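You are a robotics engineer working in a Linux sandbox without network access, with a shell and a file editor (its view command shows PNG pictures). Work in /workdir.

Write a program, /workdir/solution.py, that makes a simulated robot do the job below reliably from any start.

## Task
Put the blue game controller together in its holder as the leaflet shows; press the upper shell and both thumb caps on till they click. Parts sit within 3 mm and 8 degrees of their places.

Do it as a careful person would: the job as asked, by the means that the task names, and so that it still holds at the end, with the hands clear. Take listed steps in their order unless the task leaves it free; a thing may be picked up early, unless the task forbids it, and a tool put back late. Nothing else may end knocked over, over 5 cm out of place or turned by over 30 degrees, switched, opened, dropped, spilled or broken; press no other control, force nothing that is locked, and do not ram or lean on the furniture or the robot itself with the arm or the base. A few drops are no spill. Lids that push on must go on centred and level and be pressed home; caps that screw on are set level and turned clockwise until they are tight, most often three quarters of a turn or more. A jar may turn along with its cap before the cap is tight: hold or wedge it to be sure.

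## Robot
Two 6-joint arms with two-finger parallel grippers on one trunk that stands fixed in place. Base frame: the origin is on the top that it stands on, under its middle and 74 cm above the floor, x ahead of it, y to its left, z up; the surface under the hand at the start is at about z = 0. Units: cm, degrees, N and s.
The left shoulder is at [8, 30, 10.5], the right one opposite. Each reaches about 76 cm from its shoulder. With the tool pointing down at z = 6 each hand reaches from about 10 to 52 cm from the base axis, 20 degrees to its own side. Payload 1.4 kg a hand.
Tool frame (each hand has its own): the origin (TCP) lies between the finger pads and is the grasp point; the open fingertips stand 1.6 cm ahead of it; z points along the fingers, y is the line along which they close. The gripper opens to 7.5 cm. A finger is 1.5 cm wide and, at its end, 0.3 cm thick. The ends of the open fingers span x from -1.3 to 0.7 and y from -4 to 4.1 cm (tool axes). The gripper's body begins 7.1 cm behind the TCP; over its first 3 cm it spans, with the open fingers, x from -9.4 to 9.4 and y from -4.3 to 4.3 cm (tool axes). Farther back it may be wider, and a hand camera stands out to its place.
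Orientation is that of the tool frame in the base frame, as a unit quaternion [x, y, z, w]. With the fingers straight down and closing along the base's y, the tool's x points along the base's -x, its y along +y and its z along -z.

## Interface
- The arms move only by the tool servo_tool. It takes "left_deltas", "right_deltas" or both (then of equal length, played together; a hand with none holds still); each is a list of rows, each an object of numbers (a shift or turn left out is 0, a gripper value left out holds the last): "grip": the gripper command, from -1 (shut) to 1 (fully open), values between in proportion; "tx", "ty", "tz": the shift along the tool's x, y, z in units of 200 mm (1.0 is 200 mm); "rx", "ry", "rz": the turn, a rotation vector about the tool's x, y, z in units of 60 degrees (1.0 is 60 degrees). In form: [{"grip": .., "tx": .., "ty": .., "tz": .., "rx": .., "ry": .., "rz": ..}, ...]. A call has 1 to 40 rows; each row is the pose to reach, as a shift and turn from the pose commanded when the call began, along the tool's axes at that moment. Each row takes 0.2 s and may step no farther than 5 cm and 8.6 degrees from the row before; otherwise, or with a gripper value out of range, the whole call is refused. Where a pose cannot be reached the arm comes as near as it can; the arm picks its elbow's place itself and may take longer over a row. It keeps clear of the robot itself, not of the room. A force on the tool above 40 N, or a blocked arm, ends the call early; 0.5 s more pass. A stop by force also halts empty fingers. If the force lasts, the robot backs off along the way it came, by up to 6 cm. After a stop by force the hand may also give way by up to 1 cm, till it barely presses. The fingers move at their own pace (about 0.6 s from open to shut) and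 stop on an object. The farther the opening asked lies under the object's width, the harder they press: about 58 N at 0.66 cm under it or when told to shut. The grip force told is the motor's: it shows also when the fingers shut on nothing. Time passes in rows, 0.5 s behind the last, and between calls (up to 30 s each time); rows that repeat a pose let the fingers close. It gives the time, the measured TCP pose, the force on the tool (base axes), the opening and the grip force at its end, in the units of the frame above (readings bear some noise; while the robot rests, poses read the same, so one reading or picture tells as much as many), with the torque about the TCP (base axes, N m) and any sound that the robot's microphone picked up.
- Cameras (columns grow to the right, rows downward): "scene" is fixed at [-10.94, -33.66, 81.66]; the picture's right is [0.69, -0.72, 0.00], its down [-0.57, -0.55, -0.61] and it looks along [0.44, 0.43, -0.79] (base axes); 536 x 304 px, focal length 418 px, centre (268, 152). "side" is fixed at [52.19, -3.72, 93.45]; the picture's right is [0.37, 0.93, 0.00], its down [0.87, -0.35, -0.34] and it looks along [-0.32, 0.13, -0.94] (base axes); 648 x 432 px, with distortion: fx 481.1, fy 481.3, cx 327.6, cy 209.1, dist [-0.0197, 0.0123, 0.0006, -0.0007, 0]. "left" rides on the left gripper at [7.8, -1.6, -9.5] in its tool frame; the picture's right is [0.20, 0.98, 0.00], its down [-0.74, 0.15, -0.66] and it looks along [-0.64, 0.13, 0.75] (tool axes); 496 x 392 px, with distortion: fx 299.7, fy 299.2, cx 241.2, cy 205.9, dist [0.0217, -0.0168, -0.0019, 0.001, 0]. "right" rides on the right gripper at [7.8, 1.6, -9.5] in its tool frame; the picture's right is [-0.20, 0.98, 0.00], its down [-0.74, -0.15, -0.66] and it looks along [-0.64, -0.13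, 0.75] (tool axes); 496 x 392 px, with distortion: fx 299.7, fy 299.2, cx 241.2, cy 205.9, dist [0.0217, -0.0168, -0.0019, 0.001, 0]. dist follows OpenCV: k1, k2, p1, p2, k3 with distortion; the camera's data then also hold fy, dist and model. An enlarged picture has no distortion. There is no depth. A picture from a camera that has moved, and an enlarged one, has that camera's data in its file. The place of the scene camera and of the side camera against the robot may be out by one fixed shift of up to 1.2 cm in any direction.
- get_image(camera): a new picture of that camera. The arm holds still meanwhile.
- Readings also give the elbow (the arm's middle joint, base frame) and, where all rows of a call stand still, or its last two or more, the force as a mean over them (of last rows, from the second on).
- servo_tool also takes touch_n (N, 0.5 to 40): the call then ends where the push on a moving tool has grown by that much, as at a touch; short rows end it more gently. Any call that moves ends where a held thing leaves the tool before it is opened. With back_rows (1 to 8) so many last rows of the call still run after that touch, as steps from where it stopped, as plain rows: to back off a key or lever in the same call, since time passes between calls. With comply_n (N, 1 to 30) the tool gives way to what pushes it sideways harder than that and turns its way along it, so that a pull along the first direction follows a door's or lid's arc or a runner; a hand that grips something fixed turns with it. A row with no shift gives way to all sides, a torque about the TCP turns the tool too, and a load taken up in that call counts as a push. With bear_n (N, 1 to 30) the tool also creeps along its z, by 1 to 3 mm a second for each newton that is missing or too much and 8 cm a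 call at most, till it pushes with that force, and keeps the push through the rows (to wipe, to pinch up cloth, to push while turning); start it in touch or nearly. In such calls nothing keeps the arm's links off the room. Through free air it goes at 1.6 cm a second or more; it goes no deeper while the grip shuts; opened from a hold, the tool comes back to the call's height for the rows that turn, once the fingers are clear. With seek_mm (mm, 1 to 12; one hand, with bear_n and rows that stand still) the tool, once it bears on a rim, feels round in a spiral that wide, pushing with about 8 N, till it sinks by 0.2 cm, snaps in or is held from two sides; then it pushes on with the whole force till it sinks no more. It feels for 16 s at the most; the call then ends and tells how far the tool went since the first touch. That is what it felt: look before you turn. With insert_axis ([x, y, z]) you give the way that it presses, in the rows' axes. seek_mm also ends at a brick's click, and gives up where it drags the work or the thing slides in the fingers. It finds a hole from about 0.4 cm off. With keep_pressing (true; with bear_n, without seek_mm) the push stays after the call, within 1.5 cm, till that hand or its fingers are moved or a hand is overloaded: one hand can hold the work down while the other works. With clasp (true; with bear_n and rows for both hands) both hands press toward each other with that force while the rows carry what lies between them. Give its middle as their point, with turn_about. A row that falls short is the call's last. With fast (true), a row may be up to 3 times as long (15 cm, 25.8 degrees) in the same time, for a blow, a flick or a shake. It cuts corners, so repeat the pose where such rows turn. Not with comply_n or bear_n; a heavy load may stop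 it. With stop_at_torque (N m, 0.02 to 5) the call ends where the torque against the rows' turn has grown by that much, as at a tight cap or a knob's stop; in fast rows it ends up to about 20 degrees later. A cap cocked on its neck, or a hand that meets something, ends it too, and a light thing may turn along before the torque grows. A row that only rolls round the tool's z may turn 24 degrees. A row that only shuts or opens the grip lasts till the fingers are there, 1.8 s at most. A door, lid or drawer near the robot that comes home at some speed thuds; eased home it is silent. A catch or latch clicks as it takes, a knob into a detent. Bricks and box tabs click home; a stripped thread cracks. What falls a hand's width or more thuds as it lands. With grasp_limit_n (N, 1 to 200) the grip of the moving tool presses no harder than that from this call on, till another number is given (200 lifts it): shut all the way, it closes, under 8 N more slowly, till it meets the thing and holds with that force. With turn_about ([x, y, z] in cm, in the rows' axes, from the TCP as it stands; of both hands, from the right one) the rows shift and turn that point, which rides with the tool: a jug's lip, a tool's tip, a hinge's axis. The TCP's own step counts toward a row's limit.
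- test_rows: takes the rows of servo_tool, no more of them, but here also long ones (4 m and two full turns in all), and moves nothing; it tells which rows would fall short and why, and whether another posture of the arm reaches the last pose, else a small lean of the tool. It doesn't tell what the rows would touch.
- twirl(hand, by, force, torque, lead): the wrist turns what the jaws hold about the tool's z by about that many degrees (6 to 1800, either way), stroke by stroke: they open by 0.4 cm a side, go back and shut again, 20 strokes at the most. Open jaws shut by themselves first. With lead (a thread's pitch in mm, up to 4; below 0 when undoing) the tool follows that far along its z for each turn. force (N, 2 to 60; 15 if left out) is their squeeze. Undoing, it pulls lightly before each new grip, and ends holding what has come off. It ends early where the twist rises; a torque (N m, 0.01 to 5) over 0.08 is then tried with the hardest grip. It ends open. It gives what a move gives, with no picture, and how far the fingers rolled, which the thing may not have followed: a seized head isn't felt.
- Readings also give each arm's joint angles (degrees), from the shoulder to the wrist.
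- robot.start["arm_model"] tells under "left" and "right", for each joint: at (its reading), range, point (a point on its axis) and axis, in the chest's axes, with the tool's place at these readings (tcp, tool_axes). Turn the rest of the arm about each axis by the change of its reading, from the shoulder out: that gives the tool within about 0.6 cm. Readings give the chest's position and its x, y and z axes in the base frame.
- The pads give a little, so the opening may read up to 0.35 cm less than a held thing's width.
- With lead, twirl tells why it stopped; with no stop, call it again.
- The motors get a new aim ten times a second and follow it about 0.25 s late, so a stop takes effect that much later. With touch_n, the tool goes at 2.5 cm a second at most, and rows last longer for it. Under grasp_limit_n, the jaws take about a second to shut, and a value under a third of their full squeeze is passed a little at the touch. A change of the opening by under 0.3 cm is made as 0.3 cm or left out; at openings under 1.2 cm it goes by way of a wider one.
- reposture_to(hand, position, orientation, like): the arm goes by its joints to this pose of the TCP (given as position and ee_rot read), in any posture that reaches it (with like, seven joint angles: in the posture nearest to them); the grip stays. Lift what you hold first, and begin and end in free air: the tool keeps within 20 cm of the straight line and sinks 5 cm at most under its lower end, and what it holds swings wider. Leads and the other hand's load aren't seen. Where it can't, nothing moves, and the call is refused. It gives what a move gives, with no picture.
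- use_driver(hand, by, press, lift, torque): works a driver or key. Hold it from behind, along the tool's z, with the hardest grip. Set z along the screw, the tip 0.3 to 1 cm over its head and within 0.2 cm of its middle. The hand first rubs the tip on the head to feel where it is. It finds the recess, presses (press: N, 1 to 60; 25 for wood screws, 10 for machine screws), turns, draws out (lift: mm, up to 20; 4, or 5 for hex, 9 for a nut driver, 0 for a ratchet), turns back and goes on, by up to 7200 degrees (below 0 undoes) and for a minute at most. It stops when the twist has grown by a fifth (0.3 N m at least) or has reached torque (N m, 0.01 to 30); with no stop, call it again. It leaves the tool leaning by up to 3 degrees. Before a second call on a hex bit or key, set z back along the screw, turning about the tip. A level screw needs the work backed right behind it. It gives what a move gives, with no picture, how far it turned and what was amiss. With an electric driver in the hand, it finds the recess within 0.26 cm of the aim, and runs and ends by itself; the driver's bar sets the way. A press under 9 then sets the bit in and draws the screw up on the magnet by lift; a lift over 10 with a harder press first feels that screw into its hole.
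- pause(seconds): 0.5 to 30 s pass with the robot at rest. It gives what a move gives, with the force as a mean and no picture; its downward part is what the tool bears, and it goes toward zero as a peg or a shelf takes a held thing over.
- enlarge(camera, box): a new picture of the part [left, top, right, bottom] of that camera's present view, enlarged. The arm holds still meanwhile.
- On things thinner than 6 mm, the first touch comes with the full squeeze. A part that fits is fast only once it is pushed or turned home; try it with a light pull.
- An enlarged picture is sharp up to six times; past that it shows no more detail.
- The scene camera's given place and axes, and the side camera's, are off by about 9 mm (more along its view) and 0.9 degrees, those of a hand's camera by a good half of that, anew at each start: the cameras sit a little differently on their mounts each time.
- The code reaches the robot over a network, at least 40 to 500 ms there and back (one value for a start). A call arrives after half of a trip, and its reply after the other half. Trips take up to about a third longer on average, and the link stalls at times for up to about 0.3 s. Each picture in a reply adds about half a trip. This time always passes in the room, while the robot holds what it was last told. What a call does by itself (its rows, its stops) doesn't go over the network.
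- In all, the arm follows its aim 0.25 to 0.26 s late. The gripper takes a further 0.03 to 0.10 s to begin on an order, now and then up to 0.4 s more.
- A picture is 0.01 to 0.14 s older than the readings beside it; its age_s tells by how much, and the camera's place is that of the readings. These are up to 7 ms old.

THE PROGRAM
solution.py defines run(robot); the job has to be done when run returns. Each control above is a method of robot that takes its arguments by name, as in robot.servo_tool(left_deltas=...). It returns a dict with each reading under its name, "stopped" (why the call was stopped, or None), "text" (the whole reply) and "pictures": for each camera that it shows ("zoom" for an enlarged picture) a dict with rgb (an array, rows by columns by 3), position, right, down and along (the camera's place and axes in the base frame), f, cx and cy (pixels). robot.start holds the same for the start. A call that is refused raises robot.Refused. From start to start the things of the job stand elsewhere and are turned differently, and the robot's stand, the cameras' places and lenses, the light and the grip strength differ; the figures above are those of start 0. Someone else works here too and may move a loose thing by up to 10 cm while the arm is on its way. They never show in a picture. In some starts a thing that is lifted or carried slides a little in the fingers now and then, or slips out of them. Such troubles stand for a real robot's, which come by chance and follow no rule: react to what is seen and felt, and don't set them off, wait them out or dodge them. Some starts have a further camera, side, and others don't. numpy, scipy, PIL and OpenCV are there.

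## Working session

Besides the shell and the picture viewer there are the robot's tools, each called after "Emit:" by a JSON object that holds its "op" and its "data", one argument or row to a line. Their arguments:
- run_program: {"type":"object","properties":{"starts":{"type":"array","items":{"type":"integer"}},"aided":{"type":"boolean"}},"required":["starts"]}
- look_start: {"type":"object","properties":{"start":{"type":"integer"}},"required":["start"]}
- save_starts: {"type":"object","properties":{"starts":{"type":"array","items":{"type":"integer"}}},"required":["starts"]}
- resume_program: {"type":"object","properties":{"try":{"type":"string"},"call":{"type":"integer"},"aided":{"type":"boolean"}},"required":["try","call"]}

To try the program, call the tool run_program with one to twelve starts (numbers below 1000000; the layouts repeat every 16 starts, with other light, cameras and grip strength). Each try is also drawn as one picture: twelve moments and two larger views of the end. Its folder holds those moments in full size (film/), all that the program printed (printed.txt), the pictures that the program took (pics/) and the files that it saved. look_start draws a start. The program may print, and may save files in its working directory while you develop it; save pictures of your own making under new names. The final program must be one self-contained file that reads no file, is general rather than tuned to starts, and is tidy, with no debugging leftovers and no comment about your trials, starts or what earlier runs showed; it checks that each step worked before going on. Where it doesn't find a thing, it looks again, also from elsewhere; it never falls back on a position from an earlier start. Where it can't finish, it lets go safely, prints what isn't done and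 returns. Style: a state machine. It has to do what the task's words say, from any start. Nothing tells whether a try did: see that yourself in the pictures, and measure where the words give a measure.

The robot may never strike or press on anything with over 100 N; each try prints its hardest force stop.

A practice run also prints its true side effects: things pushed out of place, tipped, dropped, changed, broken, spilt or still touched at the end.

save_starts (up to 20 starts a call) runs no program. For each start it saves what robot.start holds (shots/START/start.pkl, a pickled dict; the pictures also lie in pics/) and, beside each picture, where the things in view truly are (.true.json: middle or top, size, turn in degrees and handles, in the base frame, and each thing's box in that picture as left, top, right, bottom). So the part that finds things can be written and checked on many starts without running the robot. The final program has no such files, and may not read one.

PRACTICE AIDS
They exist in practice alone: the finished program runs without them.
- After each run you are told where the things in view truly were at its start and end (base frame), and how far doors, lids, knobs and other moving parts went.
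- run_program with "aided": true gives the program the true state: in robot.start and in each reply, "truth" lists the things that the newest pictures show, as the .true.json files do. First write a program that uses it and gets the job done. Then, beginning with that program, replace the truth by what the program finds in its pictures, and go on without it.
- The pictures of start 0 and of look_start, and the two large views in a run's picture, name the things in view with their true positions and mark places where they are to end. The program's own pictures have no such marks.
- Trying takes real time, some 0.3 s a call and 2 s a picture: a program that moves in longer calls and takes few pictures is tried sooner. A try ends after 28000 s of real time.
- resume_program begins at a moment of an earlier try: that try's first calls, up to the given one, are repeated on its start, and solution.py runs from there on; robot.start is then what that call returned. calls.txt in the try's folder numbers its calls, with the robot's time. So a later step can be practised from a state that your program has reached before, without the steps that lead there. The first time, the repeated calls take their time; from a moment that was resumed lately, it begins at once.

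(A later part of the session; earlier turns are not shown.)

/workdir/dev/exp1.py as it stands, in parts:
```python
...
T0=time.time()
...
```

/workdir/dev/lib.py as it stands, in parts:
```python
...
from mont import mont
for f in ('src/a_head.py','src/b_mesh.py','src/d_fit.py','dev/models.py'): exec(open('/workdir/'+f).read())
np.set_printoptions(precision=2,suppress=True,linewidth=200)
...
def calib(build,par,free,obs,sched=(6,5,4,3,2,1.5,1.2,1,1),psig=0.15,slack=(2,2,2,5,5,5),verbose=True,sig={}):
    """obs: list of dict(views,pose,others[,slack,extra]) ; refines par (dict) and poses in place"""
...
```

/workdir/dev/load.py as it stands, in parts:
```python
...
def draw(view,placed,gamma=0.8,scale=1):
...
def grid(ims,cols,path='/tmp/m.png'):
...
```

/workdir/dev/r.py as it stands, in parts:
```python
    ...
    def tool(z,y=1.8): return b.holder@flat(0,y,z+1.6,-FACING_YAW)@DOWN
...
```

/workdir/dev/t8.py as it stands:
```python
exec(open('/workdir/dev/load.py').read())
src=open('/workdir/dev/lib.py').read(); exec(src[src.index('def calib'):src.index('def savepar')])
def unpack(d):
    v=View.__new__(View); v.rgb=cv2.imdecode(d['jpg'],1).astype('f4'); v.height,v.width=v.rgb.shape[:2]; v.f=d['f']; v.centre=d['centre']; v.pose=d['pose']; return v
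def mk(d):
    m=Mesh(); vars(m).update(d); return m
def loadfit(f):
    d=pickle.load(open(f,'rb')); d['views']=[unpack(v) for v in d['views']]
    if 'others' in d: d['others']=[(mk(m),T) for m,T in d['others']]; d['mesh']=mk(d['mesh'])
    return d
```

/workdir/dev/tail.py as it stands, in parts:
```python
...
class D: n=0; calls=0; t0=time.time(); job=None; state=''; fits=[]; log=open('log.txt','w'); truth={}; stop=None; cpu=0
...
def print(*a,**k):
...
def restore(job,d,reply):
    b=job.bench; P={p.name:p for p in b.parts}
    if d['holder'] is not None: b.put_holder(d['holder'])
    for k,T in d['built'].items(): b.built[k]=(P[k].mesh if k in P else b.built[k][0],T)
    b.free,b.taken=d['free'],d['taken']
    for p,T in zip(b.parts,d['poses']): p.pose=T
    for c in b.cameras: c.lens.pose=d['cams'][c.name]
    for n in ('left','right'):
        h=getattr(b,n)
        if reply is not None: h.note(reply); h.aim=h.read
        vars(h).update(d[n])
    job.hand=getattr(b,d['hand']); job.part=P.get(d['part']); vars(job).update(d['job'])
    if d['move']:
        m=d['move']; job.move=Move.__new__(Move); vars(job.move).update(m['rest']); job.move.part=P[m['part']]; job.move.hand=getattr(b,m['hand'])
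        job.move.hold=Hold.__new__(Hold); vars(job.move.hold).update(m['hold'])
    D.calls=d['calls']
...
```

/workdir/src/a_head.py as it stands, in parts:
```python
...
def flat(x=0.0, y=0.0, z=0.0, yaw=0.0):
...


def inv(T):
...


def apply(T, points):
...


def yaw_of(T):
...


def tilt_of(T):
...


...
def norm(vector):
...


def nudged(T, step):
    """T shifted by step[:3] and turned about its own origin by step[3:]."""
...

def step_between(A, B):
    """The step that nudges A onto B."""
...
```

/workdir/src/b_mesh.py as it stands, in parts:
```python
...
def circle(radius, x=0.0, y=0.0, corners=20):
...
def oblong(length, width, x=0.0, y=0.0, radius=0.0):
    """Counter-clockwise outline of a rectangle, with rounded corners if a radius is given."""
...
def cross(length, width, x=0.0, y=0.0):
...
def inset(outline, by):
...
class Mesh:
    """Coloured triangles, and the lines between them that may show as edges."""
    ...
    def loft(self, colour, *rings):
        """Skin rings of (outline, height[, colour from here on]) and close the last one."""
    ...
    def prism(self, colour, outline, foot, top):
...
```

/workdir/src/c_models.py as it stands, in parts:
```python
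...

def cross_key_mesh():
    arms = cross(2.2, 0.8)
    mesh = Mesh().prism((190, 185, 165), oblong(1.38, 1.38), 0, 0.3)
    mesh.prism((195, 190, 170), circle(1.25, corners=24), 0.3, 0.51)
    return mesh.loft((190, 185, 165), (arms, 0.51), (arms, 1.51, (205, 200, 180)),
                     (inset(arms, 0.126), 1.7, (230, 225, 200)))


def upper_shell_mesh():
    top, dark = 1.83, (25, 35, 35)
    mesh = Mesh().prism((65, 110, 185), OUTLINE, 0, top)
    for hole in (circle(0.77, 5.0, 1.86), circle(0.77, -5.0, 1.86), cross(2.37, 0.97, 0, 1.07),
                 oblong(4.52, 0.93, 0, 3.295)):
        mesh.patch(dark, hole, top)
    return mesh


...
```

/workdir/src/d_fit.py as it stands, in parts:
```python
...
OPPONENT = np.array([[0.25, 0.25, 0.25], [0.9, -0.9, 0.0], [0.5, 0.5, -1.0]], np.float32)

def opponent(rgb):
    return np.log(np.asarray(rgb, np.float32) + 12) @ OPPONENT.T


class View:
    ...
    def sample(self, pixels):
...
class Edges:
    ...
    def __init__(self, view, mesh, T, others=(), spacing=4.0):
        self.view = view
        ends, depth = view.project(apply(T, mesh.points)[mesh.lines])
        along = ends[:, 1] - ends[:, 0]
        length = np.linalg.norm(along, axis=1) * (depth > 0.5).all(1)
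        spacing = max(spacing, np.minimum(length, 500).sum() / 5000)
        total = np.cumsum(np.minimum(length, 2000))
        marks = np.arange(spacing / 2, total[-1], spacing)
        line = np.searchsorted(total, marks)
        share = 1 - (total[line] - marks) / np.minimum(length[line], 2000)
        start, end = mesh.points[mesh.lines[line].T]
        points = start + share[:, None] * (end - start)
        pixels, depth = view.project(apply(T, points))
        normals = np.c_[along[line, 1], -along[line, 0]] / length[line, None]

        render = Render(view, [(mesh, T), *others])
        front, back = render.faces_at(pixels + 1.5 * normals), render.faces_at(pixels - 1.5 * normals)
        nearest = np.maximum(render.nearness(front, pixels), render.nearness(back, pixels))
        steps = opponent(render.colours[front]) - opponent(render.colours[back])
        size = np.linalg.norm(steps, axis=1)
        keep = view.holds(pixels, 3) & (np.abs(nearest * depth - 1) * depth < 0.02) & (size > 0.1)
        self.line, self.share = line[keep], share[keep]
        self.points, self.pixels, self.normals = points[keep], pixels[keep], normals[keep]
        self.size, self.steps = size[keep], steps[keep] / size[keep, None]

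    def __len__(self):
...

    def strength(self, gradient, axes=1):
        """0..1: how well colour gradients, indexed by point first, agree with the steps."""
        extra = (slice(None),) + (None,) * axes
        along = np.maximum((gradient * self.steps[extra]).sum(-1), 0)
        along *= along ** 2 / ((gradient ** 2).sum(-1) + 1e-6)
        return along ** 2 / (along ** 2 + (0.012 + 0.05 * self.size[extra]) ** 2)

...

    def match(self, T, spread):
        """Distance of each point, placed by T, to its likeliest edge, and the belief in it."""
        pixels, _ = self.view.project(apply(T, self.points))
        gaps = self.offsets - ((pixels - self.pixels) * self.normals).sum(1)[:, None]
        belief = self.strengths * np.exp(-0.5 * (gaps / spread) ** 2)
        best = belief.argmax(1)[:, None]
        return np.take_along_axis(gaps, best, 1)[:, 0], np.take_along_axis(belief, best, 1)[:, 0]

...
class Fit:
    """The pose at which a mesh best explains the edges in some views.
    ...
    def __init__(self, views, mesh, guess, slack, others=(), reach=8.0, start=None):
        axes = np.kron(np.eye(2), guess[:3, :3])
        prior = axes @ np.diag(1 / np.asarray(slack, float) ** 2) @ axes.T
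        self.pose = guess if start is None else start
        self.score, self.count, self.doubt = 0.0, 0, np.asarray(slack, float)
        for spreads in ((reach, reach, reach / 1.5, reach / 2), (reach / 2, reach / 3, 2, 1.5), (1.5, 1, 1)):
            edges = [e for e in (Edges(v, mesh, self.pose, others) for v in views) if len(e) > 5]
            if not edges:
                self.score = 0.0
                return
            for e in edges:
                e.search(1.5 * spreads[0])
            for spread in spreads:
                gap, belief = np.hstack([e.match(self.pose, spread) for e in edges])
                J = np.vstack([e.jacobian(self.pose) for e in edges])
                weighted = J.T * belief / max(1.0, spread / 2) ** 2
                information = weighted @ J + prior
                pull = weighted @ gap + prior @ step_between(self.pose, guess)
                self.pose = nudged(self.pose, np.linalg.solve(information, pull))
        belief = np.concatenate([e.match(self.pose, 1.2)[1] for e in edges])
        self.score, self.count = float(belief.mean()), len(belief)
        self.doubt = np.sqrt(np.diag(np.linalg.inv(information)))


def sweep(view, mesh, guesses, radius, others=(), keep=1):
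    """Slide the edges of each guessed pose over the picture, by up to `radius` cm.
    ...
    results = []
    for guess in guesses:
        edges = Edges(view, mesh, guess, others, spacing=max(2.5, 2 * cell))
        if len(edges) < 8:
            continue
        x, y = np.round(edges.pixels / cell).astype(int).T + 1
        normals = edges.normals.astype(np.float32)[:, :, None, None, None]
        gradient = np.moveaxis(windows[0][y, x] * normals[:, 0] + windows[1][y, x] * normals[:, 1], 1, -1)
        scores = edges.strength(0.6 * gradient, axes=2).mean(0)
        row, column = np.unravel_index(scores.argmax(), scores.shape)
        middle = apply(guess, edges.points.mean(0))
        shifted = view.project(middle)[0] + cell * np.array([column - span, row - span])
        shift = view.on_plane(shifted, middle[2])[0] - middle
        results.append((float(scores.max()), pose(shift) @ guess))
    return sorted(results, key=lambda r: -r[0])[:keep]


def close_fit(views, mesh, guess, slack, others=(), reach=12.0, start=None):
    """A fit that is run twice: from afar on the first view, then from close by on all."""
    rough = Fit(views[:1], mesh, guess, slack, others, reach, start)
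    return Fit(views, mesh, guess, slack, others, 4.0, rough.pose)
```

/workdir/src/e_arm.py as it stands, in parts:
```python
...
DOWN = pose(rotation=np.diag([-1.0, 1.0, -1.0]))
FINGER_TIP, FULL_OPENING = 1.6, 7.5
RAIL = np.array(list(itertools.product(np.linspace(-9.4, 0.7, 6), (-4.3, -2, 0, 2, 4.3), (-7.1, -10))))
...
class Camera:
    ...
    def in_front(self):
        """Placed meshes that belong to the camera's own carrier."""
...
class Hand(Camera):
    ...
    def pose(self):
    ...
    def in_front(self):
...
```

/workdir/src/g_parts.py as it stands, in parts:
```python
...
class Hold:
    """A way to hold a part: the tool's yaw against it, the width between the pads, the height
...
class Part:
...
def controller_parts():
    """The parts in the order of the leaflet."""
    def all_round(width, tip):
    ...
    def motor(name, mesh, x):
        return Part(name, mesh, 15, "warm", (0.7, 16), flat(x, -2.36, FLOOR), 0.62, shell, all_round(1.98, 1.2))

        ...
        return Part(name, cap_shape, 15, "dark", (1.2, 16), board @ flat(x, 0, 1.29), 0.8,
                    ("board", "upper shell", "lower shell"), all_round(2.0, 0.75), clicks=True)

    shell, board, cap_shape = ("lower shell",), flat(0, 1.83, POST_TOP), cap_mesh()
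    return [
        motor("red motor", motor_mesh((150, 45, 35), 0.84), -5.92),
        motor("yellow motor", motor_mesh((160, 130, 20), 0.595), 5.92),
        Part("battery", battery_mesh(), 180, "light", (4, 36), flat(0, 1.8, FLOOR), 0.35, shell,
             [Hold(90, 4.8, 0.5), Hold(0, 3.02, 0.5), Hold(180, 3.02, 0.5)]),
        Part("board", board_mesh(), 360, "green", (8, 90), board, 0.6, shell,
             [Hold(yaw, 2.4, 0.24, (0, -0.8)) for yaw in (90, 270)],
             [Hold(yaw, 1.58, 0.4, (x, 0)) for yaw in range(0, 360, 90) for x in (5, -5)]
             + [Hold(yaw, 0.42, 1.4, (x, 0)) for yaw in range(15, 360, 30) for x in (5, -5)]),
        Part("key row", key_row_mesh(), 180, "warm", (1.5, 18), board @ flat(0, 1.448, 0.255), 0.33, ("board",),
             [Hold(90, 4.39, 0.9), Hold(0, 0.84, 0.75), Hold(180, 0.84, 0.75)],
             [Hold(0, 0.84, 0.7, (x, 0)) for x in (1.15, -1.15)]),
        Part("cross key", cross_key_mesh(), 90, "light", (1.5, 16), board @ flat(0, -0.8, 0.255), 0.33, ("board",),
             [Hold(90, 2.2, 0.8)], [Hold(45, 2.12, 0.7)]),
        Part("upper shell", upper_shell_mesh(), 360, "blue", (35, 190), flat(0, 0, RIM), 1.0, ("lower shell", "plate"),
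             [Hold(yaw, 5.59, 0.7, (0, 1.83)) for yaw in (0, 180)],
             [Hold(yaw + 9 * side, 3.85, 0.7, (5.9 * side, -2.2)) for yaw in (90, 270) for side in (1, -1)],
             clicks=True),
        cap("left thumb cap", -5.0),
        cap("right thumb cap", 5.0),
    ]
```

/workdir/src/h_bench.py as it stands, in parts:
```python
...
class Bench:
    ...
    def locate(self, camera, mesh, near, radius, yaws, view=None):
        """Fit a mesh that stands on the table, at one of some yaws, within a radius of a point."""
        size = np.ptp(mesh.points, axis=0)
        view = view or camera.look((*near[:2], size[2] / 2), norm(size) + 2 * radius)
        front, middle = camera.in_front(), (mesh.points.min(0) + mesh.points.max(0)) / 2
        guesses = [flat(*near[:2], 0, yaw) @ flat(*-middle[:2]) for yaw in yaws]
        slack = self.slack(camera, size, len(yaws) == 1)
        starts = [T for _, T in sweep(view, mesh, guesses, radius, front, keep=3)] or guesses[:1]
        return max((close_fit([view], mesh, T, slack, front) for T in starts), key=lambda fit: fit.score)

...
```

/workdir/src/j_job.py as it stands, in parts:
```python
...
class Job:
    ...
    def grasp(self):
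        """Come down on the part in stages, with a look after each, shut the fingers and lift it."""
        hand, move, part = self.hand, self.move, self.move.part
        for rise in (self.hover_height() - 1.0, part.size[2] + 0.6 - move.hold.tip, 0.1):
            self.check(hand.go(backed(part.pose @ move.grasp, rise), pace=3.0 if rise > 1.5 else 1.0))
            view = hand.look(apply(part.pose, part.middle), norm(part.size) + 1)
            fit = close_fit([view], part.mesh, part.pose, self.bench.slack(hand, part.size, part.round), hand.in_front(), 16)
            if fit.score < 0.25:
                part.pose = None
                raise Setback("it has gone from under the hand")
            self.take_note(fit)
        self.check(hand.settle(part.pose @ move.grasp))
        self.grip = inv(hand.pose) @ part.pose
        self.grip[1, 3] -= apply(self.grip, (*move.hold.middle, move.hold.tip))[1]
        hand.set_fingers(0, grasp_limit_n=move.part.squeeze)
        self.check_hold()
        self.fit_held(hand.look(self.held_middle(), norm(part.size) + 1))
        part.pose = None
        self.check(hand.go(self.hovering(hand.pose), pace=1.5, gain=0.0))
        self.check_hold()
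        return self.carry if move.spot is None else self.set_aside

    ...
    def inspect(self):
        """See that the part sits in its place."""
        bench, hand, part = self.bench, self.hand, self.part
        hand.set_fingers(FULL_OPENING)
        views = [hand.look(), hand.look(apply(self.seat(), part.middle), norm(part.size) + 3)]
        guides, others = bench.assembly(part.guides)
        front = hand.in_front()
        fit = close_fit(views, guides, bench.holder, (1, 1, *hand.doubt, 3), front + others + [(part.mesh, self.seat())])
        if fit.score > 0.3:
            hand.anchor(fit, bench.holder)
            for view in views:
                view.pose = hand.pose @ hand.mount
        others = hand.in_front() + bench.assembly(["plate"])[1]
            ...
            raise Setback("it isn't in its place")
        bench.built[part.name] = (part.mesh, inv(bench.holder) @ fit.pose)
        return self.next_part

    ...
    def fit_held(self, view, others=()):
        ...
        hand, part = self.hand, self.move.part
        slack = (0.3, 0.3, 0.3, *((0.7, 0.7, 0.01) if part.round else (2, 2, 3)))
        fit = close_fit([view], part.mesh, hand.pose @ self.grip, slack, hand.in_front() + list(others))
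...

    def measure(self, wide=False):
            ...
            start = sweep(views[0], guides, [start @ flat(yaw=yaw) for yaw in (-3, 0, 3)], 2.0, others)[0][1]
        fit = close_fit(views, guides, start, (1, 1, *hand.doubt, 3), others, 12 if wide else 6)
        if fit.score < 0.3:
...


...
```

View /tmp/m.png

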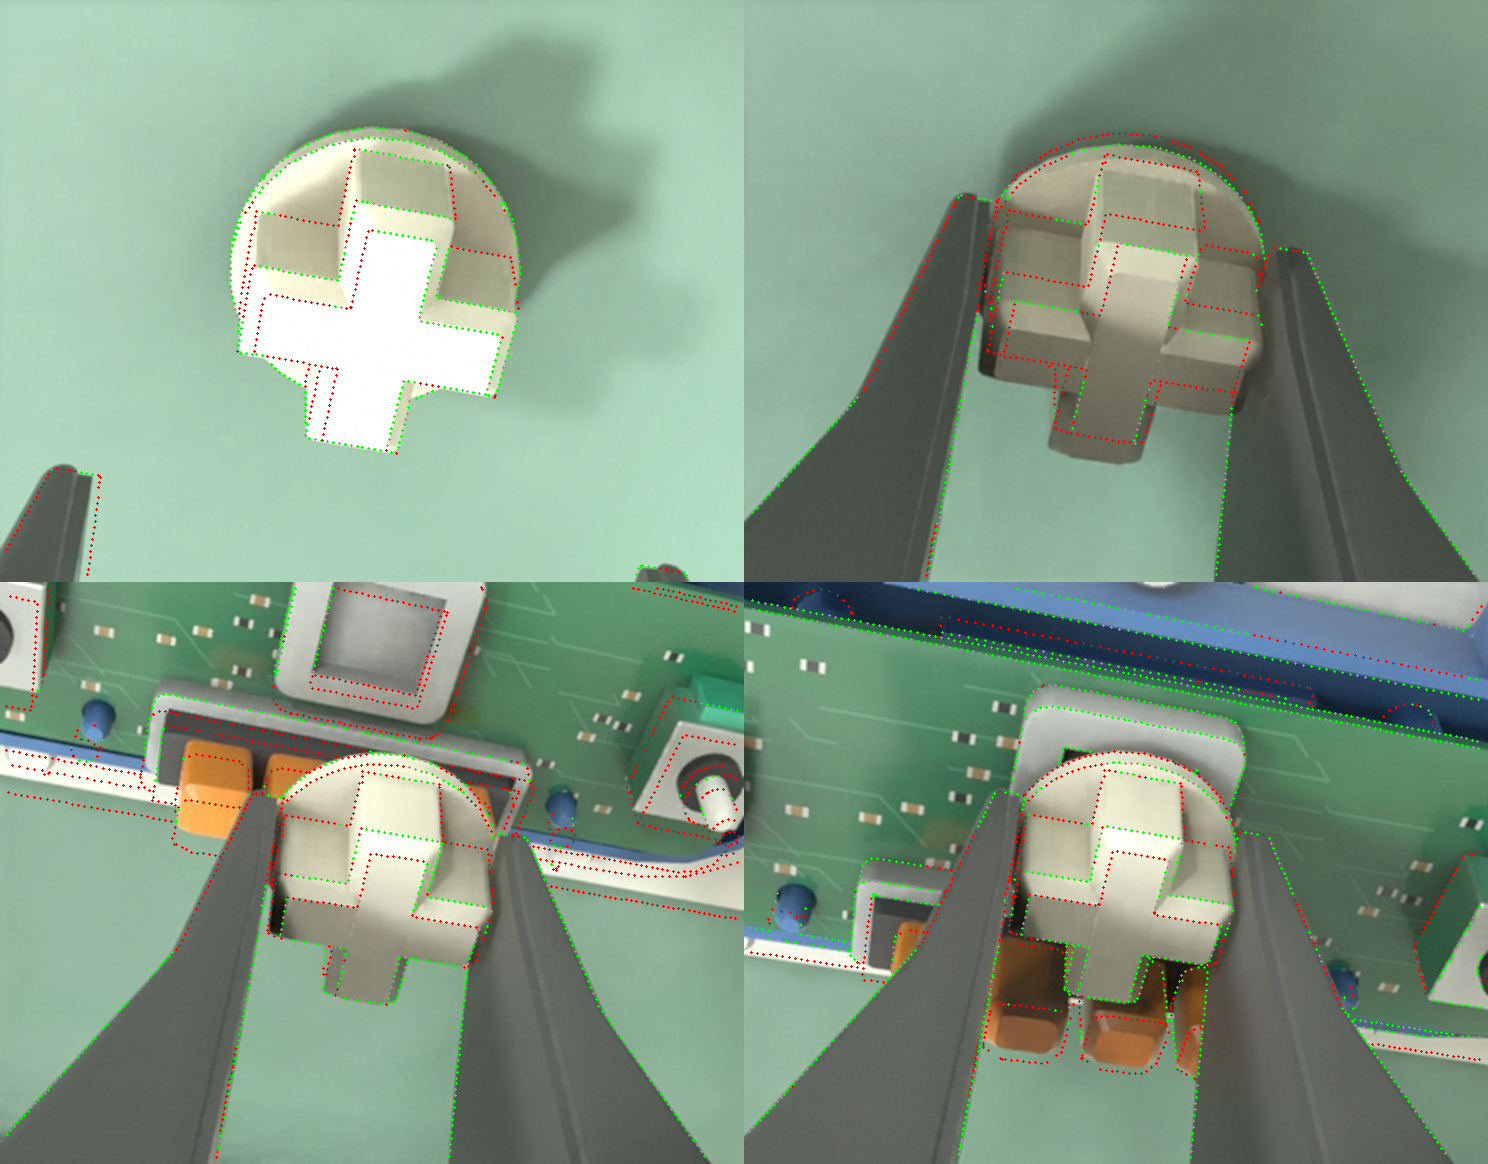

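```bash
cd /workdir && cp src/d_fit.py dev/d_fit_old.py && python3 - <<'EOF'
p='src/d_fit.py'; s=open(p).read()
a=s.index('    def strength(self'); b=s.index('    def match(self')
s=s[:a]+'''    def strength(self, slope, step):
        """0..1: how sharp some edges are, and how well their colour steps agree with the expected
        ones.  Both are indexed by point first.  Shadows may turn a step round, so each counts a little."""
        extra = (slice(None),) + (None,) * (step.ndim - 2)
        step = step * self.trust[extra]
        agreement = (step * self.steps[extra]).sum(-1) / np.sqrt((step ** 2).sum(-1) + 1e-9)
        slope = (slope ** 2).sum(-1)
        return slope / (slope + (T0 + T1 * self.size[extra]) ** 2) * (FLOOR_ + (1 - FLOOR_) * np.maximum(agreement, 0))

    def search(self, reach):
        """Find the likeliest edges across each point: their offsets in pixels and strengths."""
        offsets = np.arange(-int(reach) - 4, int(reach) + 4.5, 0.5)
        across = self.pixels[:, None] + offsets[:, None] * self.normals[:, None]
        tangent = self.normals[:, None, ::-1] * (1, -1)
        colour = sum(self.view.sample(across + k * tangent) for k in (-1.5, 0, 1.5)) / 3
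        slope = 2 * ndimage.gaussian_filter1d(colour, 1.6, axis=1, order=1)
        step = ndimage.gaussian_filter1d(opponent(colour), WIDE, axis=1, order=1)
        strength = self.strength((slope / (colour + 12)) @ OPPONENT.T, step)
        steepness = np.linalg.norm(slope, axis=2)
        before, here, after = steepness[:, :-2], steepness[:, 1:-1], steepness[:, 2:]
        peaks = strength[:, 1:-1] * ((here > before) & (here >= after))
        exact = offsets[1:-1] + 0.25 * (after - before) / np.maximum(2 * here - before - after, 1e-6)
        best = np.argsort(-peaks, axis=1)[:, :4]
        self.offsets = np.take_along_axis(exact, best, 1)
        self.strengths = np.take_along_axis(peaks, best, 1)

'''+s[b:]
s=s.replace('''        self.size, self.steps = size[keep], steps[keep] / size[keep, None]
''','''        self.size, self.trust = size[keep], np.ones((keep.sum(), 3), np.float32)
        self.trust[np.linalg.norm(steps[keep, 1:], axis=1) > 0.12, 0] = BW
        steps = steps[keep] * self.trust
        self.steps = steps / np.linalg.norm(steps, axis=1)[:, None]
''')
s=s.replace("scores = edges.strength(0.6 * gradient, axes=2).mean(0)","scores = edges.strength(SW * gradient, gradient).mean(0)")
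s=s.replace("def opponent(rgb):","T0, T1, FLOOR_, WIDE, BW, SW = 0.012, 0.03, 0.3, 3.2, 0.5, 0.6\n\n\ndef opponent(rgb):")
a=s.index('def close_fit')
s=s[:a]+'''def close_fit(views, mesh, guess, slack, others=(), radius=0.3):
    """The better of two fits: one that sets out from the guess, and one from the best place within a radius of it."""
    starts = [guess] + [T for _, T in sweep(views[0], mesh, [guess], radius, others)]
    rough = max((Fit(views[:1], mesh, guess, slack, others, REACH, start) for start in starts), key=lambda fit: fit.score)
    return Fit(views, mesh, guess, slack, others, 4.0, rough.pose)

REACH = 6.0
'''
open(p,'w').write(s)
p='src/c_models.py'; s=open(p).read()
a=s.index('def cross_key_mesh'); b=s.index('def upper_shell_mesh')
s=s[:a]+'''def cross_key_mesh():
    side, disc, arms = (185, 182, 150), circle(1.25, corners=24), cross(2.21, 0.806)
    mesh = Mesh().prism(side, oblong(1.4, 1.4), 0, 0.35).loft(side, (disc, 0.35), (disc, 0.55, (160, 157, 130)))
    return mesh.loft(side, (arms, 0.55), (arms, 1.5, (175, 172, 142)), (inset(arms, 0.126), 1.7, (190, 187, 155)))


'''+s[b:]
open(p,'w').write(s)
EOF
cat > /tmp/k.py <<'EOF'
exec(open('/workdir/dev/t8.py').read())
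fs=sorted(glob.glob('/workdir/runs/01[89]_start14/f/*cross_key*.pkl'))
obs=[loadfit(f) for f in fs]
par=dict(f0=0.37,f1=0.57,fr=1.25,L=2.21,W=0.806,top=1.7,h1=1.5,ch=0.126)
def build(p):
    arms=cross(p['L'],p['W']); side=(185,182,150)
    m=Mesh().prism(side,oblong(1.38,1.38),0,0.35); d=circle(p['fr'],corners=24)
    m.loft(side,(d,p['f0']),(d,p['f1'],(160,157,130)))
    return m.loft(side,(arms,p['f1']),(arms,p['h1'],(175,172,142)),(inset(arms,p['ch']),p['top'],(190,187,155)))
m=build(par)
def refit(m,show=True):
  for o,f in zip(obs,fs):
    held='fit_held' in f; tool=o['others'][0][1]
    v=o['views'][0]; T=o['pose']; ray=T[:3,3]-v.pose[:3,3]; ray/=-ray[2]
    g=[pose(ray*d)@pose(T[:3,3])@flat(yaw=yaw_of(T)) for d in (-0.2,0,0.2,0.4)]
    fits=[close_fit(o['views'],m,G,(.3,.3,.3,1,1,3),o['others']) for G in g]
    b=max(fits,key=lambda f:f.score); o['pose']=b.pose; o['prior']=pose(b.pose[:3,3])@flat(yaw=yaw_of(b.pose)); o['slack']=(1,1,1,3,3,3) if held else (1,1,1,.1,.1,3)
    if show: print(f[-32:],[round(x.score,2) for x in fits],'grip',step_between(np.eye(4),inv(tool)@b.pose@flat(yaw=90*round((yaw_of(tool@inv(DOWN))-yaw_of(b.pose))/90))@DOWN),'z %.2f tilt %.1f'%(b.pose[2,3],tilt_of(b.pose)))
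refit(m,False)
calib(build,par,['f0','f1','L','W','h1','ch','fr'],obs[1:-1],sched=(3,2,2,1.5,1,1),sig=dict(L=0.003))
m=build(par); refit(m)
grid([draw(o['views'][0],[(m,o['pose'])]+o['others'],scale=1.5) for o in (obs[3],obs[4],obs[5],obs[10])],2)
EOF
python3 /tmp/k.py
```

```text
spread 3 score 0.453; spread 2 score 0.465; spread 2 score 0.473; spread 1.5 score 0.474; spread 1 score 0.478; spread 1 score 0.480; 
f0=0.302, f1=0.508, L=2.210, W=0.807, h1=1.508, ch=0.128, fr=1.254
/f/017_locate_cross_key_0.49.pkl [0.58, 0.59, 0.6, 0.6] grip [ 0.18  0.26  7.52  0.16 -0.8   0.11] z 0.51 tilt 0.8
4/f/019_grasp_cross_key_0.39.pkl [0.53, 0.53, 0.53, 0.53] grip [-0.05  0.2   6.93  0.49 -0.91  0.  ] z -0.11 tilt 0.9
4/f/020_grasp_cross_key_0.34.pkl [0.55, 0.55, 0.55, 0.55] grip [-0.11  0.19  4.17  0.53 -0.03 -0.39] z -0.17 tilt 0.6
4/f/021_grasp_cross_key_0.29.pkl [0.54, 0.54, 0.54, 0.54] grip [-0.03  0.15  2.63  0.49  0.37 -0.28] z -0.11 tilt 0.3
/022_fit_held_cross_key_0.24.pkl [0.52, 0.52, 0.52, 0.52] grip [-0.04  0.01  2.27 -0.13  0.14  0.3 ] z 0.01 tilt 0.2
/023_fit_held_cross_key_0.25.pkl [0.38, 0.38, 0.37, 0.45] grip [-0.03  0.01  2.27 -0.19  0.51  0.17] z 6.03 tilt 4.3
/025_fit_held_cross_key_0.30.pkl [0.49, 0.49, 0.49, 0.49] grip [-0.02  0.01  2.25 -0.33  0.18  0.23] z 2.69 tilt 4.3
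/027_fit_held_cross_key_0.27.pkl [0.49, 0.49, 0.49, 0.49] grip [-0.02  0.02  2.25 -0.44  0.12  0.17] z 2.68 tilt 3.3
/029_fit_held_cross_key_0.27.pkl [0.5, 0.49, 0.49, 0.49] grip [-0.02  0.01  2.24 -0.34  0.09  0.21] z 2.74 tilt 3.2
/031_fit_held_cross_key_0.27.pkl [0.48, 0.48, 0.48, 0.49] grip [-0.02  0.01  2.24 -0.27  0.03  0.23] z 2.69 tilt 3.3
/033_fit_held_cross_key_0.35.pkl [0.41, 0.43, 0.43, 0.42] grip [ 0.42 -0.03  1.82 -1.62  3.45 -0.56] z 3.08 tilt 2.3
/035_fit_held_cross_key_0.30.pkl [0.39, 0.4, 0.4, 0.4] grip [ 0.39 -0.02  1.85 -1.53  3.31 -0.42] z 3.07 tilt 0.3
/037_fit_held_cross_key_0.30.pkl [0.39, 0.47, 0.47, 0.4] grip [-0.02  0.01  2.23 -0.28 -0.31  0.19] z 2.71 tilt 1.9
/039_fit_held_cross_key_0.31.pkl [0.4, 0.4, 0.41, 0.4] grip [ 0.38 -0.02  1.86 -1.55  3.08 -0.46] z 3.07 tilt 1.9
/041_fit_held_cross_key_0.33.pkl [0.43, 0.42, 0.49, 0.49] grip [-0.02  0.01  2.24 -0.39 -0.49  0.13] z 2.72 tilt 2.1
/043_fit_held_cross_key_0.31.pkl [0.4, 0.4, 0.4, 0.41] grip [ 0.37 -0.02  1.87 -1.39  2.96 -0.35] z 3.05 tilt 0.5
/045_fit_held_cross_key_0.31.pkl [0.4, 0.49, 0.49, 0.49] grip [-0.02  0.01  2.23 -0.24 -0.57  0.26] z 2.73 tilt 2.6
/001_fit_held_cross_key_0.28.pkl [0.39, 0.47, 0.46, 0.47] grip [-0.02  0.01  2.23 -0.27 -0.49  0.19] z 2.88 tilt 2.5
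/003_fit_held_cross_key_0.26.pkl [0.38, 0.44, 0.44, 0.44] grip [-0.02  0.01  2.24 -0.14  0.16  0.21] z 2.68 tilt 4.8
f/006_inspect_cross_key_0.35.pkl [0.4, 0.4, 0.4, 0.4] grip [-0.78  0.66  4.61  1.21 -7.5  -6.42] z 2.91 tilt 8.1
```

View /tmp/m.png

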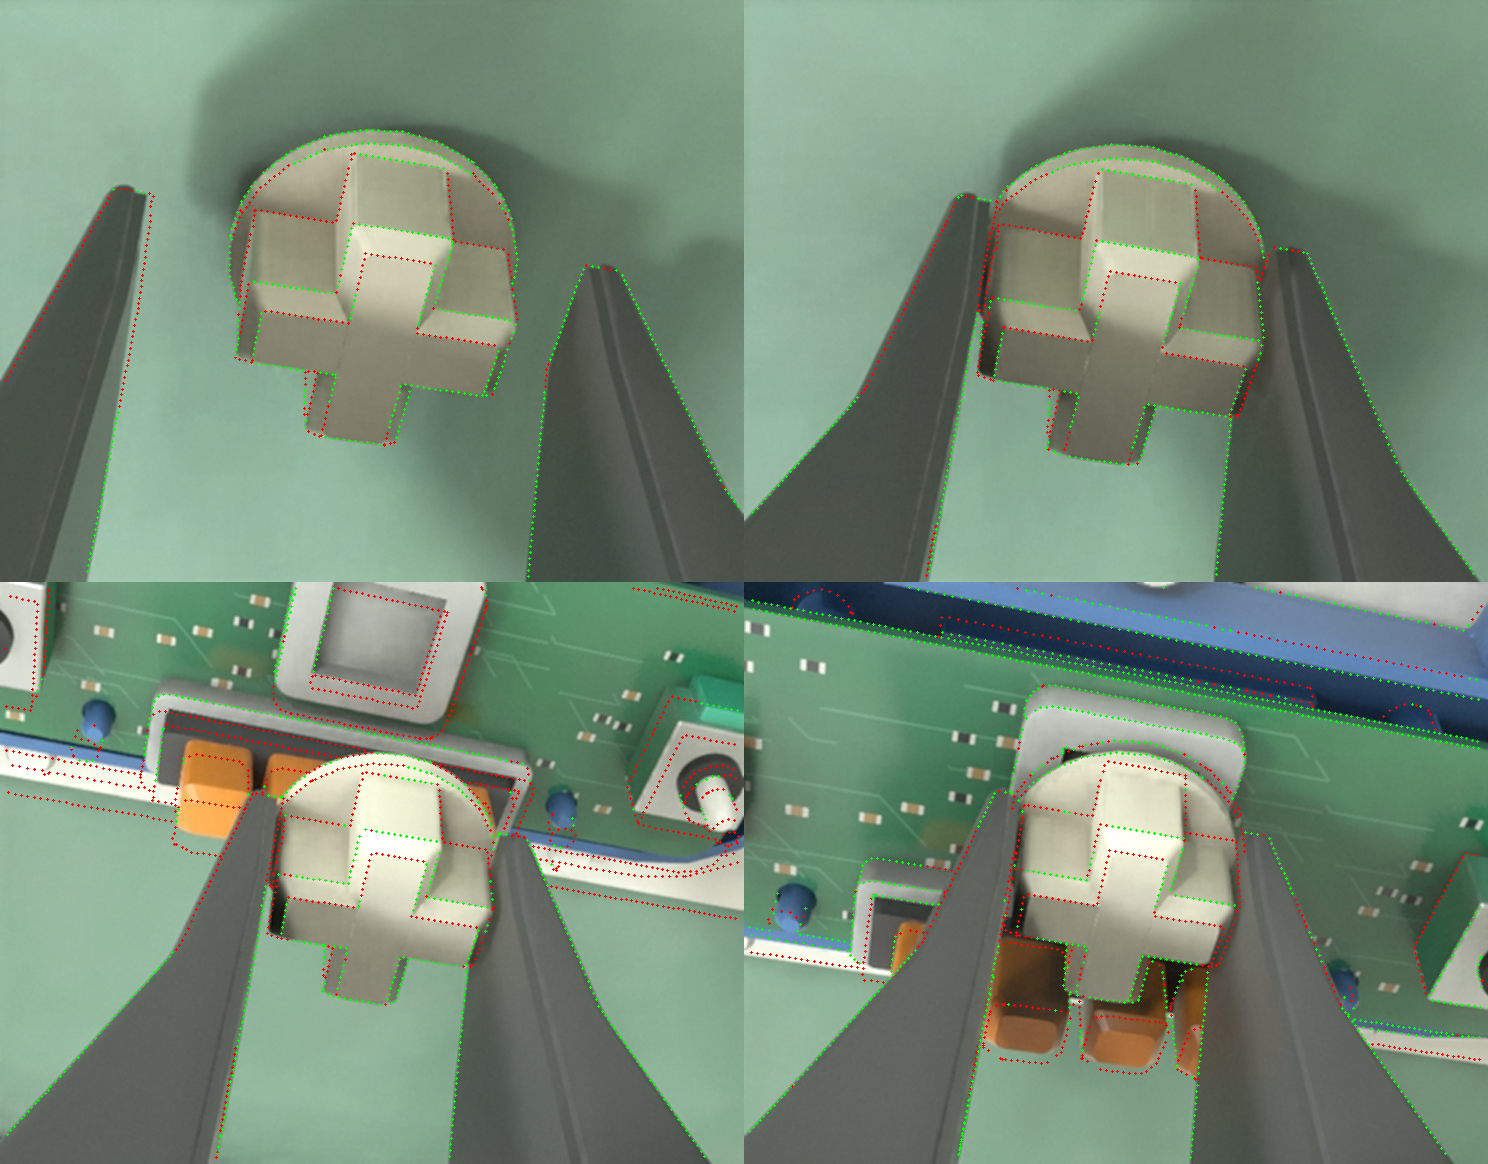

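```bash
cd /workdir && sed -i 's/(disc, 0.35), (disc, 0.55, /(disc, 0.3), (disc, 0.51, /; s/oblong(1.4, 1.4), 0, 0.35/oblong(1.4, 1.4), 0, 0.3/; s/(arms, 0.55), (arms, 1.5, /(arms, 0.51), (arms, 1.51, /' src/c_models.py && sed -i 's/belief \/ max(1.0, spread \/ 2) \*\* 2/belief \/ max(1.0, spread * CW) ** 2/; s/^REACH = 6.0/REACH, CW = 6.0, 0.5/' src/d_fit.py && cat > dev/bench.py <<'EOF'
exec(open('/workdir/dev/t8.py').read())
from multiprocessing import Pool
cv2.setNumThreads(1)
PARTS={p.name.replace(' ','_'):p for p in controller_parts()}
def cases(pattern,every=1):
    out=[]
    for f in sorted(sum((glob.glob('/workdir/runs/'+p+'/f/*.pkl') for p in pattern),[])):
        n=[k for k in PARTS if k in f]
        if n and ('fit_held' in f or 'grasp' in f or 'inspect' in f): out.append((f,n[0]))
    return out
def reference(c):
    f,n=c; o=loadfit(f); p=PARTS[n]; v=o['views'][0]; T=o['pose']; ray=T[:3,3]-v.pose[:3,3]; ray/=-ray[2]
    Rs=[T[:3,:3]]
    if 'fit_held' in f:
        tool=o['others'][0][1]; k=inv(tool@inv(DOWN))@T; Rs.append((tool@inv(DOWN)@flat(yaw=yaw_of(k)))[:3,:3])
    fits=[close_fit(o['views'],p.mesh,pose(T[:3,3]+ray*d,R),o['slack'],o['others']) for d in (-0.2,0,0.4) for R in Rs]
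    b=max(fits,key=lambda f:f.score); return b.pose,b.score
def trial(a):
    (f,n),(ref,sc),cfg,seed=a; globals().update(cfg); o=loadfit(f); p=PARTS[n]; rng=np.random.default_rng(seed); out=[]
    for k in range(3):
        d=rng.normal(size=6)*(0.13,0.13,0.13,0.6,0.6,0 if p.round else 1.5)
        slack=(0.3,0.3,0.3,1,1,0.01 if p.round else 3)
        t=time.process_time(); fit=close_fit(o['views'],p.mesh,nudged(ref,d),slack,o['others']); t=time.process_time()-t
        out.append((norm(apply(fit.pose,p.middle)-apply(ref,p.middle)),fit.score,t))
    return out
def run(cs,refs,cfgs):
    for cfg in cfgs:
        with Pool(2) as pool: r=np.array(pool.map(trial,[(c,ref,{**BASE,**cfg},i) for i,(c,ref) in enumerate(zip(cs,refs))]))
        names=np.array([c[1] for c in cs])
        print(cfg,'fail %.3f med %.3f t %.2f |'%((r[...,0]>0.07).mean(),np.median(r[...,0]),r[...,2].mean()),' '.join('%s %.2f/%.2f'%(n[:6],(r[names==n][...,0]>0.07).mean(),r[names==n][...,1].mean()) for n in sorted(set(names))),flush=True)
BASE={k:globals()[k] for k in 'T0 T1 FLOOR_ WIDE BW SW REACH CW'.split() if k in globals()}
EOF
cat > /tmp/b.py <<'EOF'
exec(open('/workdir/dev/bench.py').read())
cs=cases(['016*','018*','019*'])+cases(['012*'])[::3]
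with Pool(2) as pool: refs=pool.map(reference,cs)
pickle.dump((cs,refs),open('/tmp/refs.pkl','wb')); print(len(cs))
run(cs,refs,[{},dict(CW=1),dict(CW=2),dict(FLOOR_=0.1),dict(FLOOR_=0.5),dict(BW=1),dict(BW=0.3),dict(REACH=4),dict(REACH=9),dict(T0=0.007,T1=0.02),dict(SW=1.0),dict(SW=0.35)])
EOF
export OMP_NUM_THREADS=1 OPENBLAS_NUM_THREADS=1; time python3 /tmp/b.py
```

```text
76
{} fail 0.004 med 0.003 t 0.16 | batter 0.00/0.76 board 0.00/0.68 cross_ 0.02/0.45 key_ro 0.00/0.72 red_mo 0.00/0.65 yellow 0.00/0.66
{'CW': 1} fail 0.004 med 0.003 t 0.17 | batter 0.00/0.76 board 0.00/0.68 cross_ 0.02/0.45 key_ro 0.00/0.73 red_mo 0.00/0.65 yellow 0.00/0.66
{'CW': 2} fail 0.000 med 0.005 t 0.17 | batter 0.00/0.76 board 0.00/0.68 cross_ 0.00/0.45 key_ro 0.00/0.73 red_mo 0.00/0.65 yellow 0.00/0.66
{'FLOOR_': 0.1} fail 0.026 med 0.003 t 0.17 | batter 0.00/0.75 board 0.00/0.66 cross_ 0.11/0.39 key_ro 0.00/0.70 red_mo 0.00/0.63 yellow 0.00/0.63
{'FLOOR_': 0.5} fail 0.009 med 0.003 t 0.17 | batter 0.00/0.77 board 0.00/0.71 cross_ 0.04/0.50 key_ro 0.00/0.75 red_mo 0.00/0.68 yellow 0.00/0.68
{'BW': 1} fail 0.009 med 0.003 t 0.17 | batter 0.00/0.75 board 0.00/0.67 cross_ 0.04/0.44 key_ro 0.00/0.71 red_mo 0.00/0.62 yellow 0.00/0.61
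{'BW': 0.3} fail 0.013 med 0.003 t 0.17 | batter 0.00/0.77 board 0.00/0.69 cross_ 0.05/0.45 key_ro 0.00/0.73 red_mo 0.00/0.68 yellow 0.00/0.69
{'REACH': 4} fail 0.004 med 0.003 t 0.17 | batter 0.00/0.76 board 0.00/0.68 cross_ 0.02/0.45 key_ro 0.00/0.73 red_mo 0.00/0.65 yellow 0.00/0.66
{'REACH': 9} fail 0.048 med 0.003 t 0.18 | batter 0.00/0.76 board 0.00/0.68 cross_ 0.19/0.43 key_ro 0.00/0.73 red_mo 0.00/0.65 yellow 0.00/0.66
{'T0': 0.007, 'T1': 0.02} fail 0.009 med 0.003 t 0.17 | batter 0.00/0.77 board 0.00/0.71 cross_ 0.04/0.48 key_ro 0.00/0.75 red_mo 0.00/0.68 yellow 0.00/0.69
{'SW': 1.0} fail 0.013 med 0.003 t 0.17 | batter 0.00/0.76 board 0.00/0.68 cross_ 0.05/0.44 key_ro 0.00/0.72 red_mo 0.00/0.65 yellow 0.00/0.66
{'SW': 0.35} fail 0.009 med 0.003 t 0.17 | batter 0.00/0.76 board 0.00/0.68 cross_ 0.04/0.45 key_ro 0.00/0.72 red_mo 0.00/0.65 yellow 0.00/0.66
real	4m46.989s
user	8m46.170s
sys	0m12.664s
```

```bash
cd /workdir
python3 - <<'EOF'
p='src/d_fit.py'; s=open(p).read()
s=s.replace("T0, T1, FLOOR_, WIDE, BW, SW = 0.012, 0.03, 0.3, 3.2, 0.5, 0.6\n\n\n","")
s=s.replace("(T0 + T1 * self.size[extra]) ** 2) * (FLOOR_ + (1 - FLOOR_) *","(0.012 + 0.03 * self.size[extra]) ** 2) * (0.3 + 0.7 *").replace("WIDE","3.2").replace("= BW","= 0.5").replace("SW *","0.6 *")
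s=s.replace("belief / max(1.0, spread * CW) ** 2","belief / (1.3 * spread) ** 2").replace("others, REACH, start","others, 5.0, start").replace("\nREACH, CW = 6.0, 0.5\n","")
s=s.replace("np.ones((3, 3)), axis","np.ones((3, 3)), axis")
open(p,'w').write(s)
p='src/e_arm.py'; s=open(p).read()
s=s.replace("FINGER_TIP, FULL_OPENING = 1.6, 7.5","FINGER_TIP, FULL_OPENING = 1.8, 7.5")
open(p,'w').write(s)
p='src/g_parts.py'; s=open(p).read()
s=s.replace("all_round(1.98, 1.2)","all_round(1.98, 1.1)").replace("4.8, 0.5), Hold(0, 3.02, 0.5), Hold(180, 3.02, 0.5)","4.8, 0.55), Hold(0, 3.02, 0.55), Hold(180, 3.02, 0.55)").replace("2.4, 0.24,","2.4, 0.2,").replace("Hold(90, 2.2, 0.8)","Hold(90, 2.2, 0.85)")
open(p,'w').write(s)
p='src/h_bench.py'; s=open(p).read()
s=s.replace("return max((close_fit([view], mesh, T, slack, front) for T in starts), key=lambda fit: fit.score)","return max((close_fit([view], mesh, T, slack, front) for T in starts), key=lambda fit: fit.score)")
open(p,'w').write(s)
p='src/j_job.py'; s=open(p).read()
s=s.replace("hand.in_front(), 16)","hand.in_front(), 0.6)").replace("others, 12 if wide else 6)","others)").replace("(part.mesh, inv(bench.holder) @ fit.pose)","(part.mesh, part.seat)")
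s=s.replace("else (2, 2, 3)))","else (1, 1, 3)))")
open(p,'w').write(s)
p='dev/tail.py'; s=open(p).read()
s=s.replace("b.built[k]=(P[k].mesh if k in P else b.built[k][0],T)","b.built[k]=(P[k].mesh,P[k].seat) if k in P else b.built[k]")
open(p,'w').write(s)
EOF
cat > dev/r.py <<'EOF'
RESUME=('/workdir/runs/018_start14',404)
D.stop=lambda s,n: n in ('recover','press')
EOF
./build.sh dev/tail.py dev/r.py; grep -n "close_fit" src/*.py
```

```text
src/d_fit.py:235:def close_fit(views, mesh, guess, slack, others=(), radius=0.3):
src/h_bench.py:109:        fit = close_fit([view], mesh, guess[0][1], (1, 1, *camera.doubt, 4), front)
src/h_bench.py:132:        return max((close_fit([view], mesh, T, slack, front) for T in starts), key=lambda fit: fit.score)
src/j_job.py:111:            fit = close_fit([view], part.mesh, part.pose, self.bench.slack(hand, part.size, part.round), hand.in_front(), 0.6)
src/j_job.py:185:        fit = close_fit(views, guides, bench.holder, (1, 1, *hand.doubt, 3), front + others + [(part.mesh, self.seat())])
src/j_job.py:191:        fit = close_fit(views[1:], part.mesh, self.seat(), (0.2, 0.2, 0.2, 3, 3, 0.01 if part.round else 3), others)
src/j_job.py:296:        fit = close_fit([view], part.mesh, hand.pose @ self.grip, slack, hand.in_front() + list(others))
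src/j_job.py:312:        fit = close_fit(views, guides, start, (1, 1, *hand.doubt, 3), others)
```

Emit:
{"op": "resume_program", "data": {
  "try": "018_start14",
  "call": 404,
  "aided": true
}}

```text
start 14: the program ran to its end; ended at 953 s after 417 calls; force stops 0; side effects: none; picture: runs/021_start14/film.png
truly, at the start (base frame, cm): red rumble motor middle [23.6, 7.5, 1.2], turned 67.0 degrees; yellow rumble motor middle [28.5, 33.9, 1.2], turned -85.0 degrees; battery pack middle [17.2, 17.7, 0.6], turned -85.0 degrees; controller board middle [37.7, 30.8, 1.1], turned -180.0 degrees; cross key middle [14.5, 1.6, 0.9], turned -145.0 degrees; orange key row middle [45.6, 7.5, 0.9], turned 1.0 degrees; upper controller shell middle [38.6, -7.8, 1.0], turned 89.0 degrees; thumb cap middle [29.3, -4.7, 0.9], turned 112.0 degrees; thumb cap middle [23.9, 0.6, 0.9], turned -120.0 degrees; keypad board middle [47.0, -30.0, 2.4], turned -90.0 degrees; key switch middle [33.2, -30.5, 0.8], turned -90.0 degrees; long board rest middle [47.0, -30.0, 0.7], turned -90.0 degrees; key switch middle [32.8, -25.5, 0.8], turned -90.0 degrees; small board rest middle [46.5, 36.0, 0.7], turned -90.0 degrees; key switch middle [33.2, -20.5, 0.8], turned -90.0 degrees; lower controller shell middle [36.8, 17.0, 1.7], turned -90.0 degrees
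truly, at the end (base frame, cm): red rumble motor middle [34.3, 23.0, 2.1], turned 112.0 degrees; yellow rumble motor middle [34.3, 11.1, 2.1], turned -115.0 degrees; controller board middle [38.5, 17.1, 3.2], turned -90.0 degrees; cross key middle [37.8, 17.0, 3.2], turned -90.0 degrees; orange key row middle [40.0, 17.0, 3.2], turned -90.0 degrees; upper controller shell middle [19.2, 20.4, 1.0], turned 120.0 degrees; thumb cap middle [29.3, -4.7, 0.9], turned 112.0 degrees; thumb cap middle [23.9, 0.6, 0.9], turned -120.0 degrees; small board rest middle [46.5, 36.0, 0.7], turned -90.0 degrees; lower controller shell middle [36.7, 17.1, 1.7], turned -90.0 degrees; leaflet middle [63.6, 17.0, 13.3], turned -90.0 degrees; thumb cap rest middle [49.0, 0.0, 0.7], turned -90.0 degrees; key switch middle [27.0, -20.5, 0.8], turned -90.0 degrees; key switch middle [33.2, -20.5, 0.8], turned -90.0 degrees; key switch middle [27.4, -25.5, 0.8], turned -90.0 degrees; key switch middle [32.8, -25.5, 0.8], turned -90.0 degrees
upper shell: no way to fetch it
not done: upper shell, left thumb cap, right thumb cap
```

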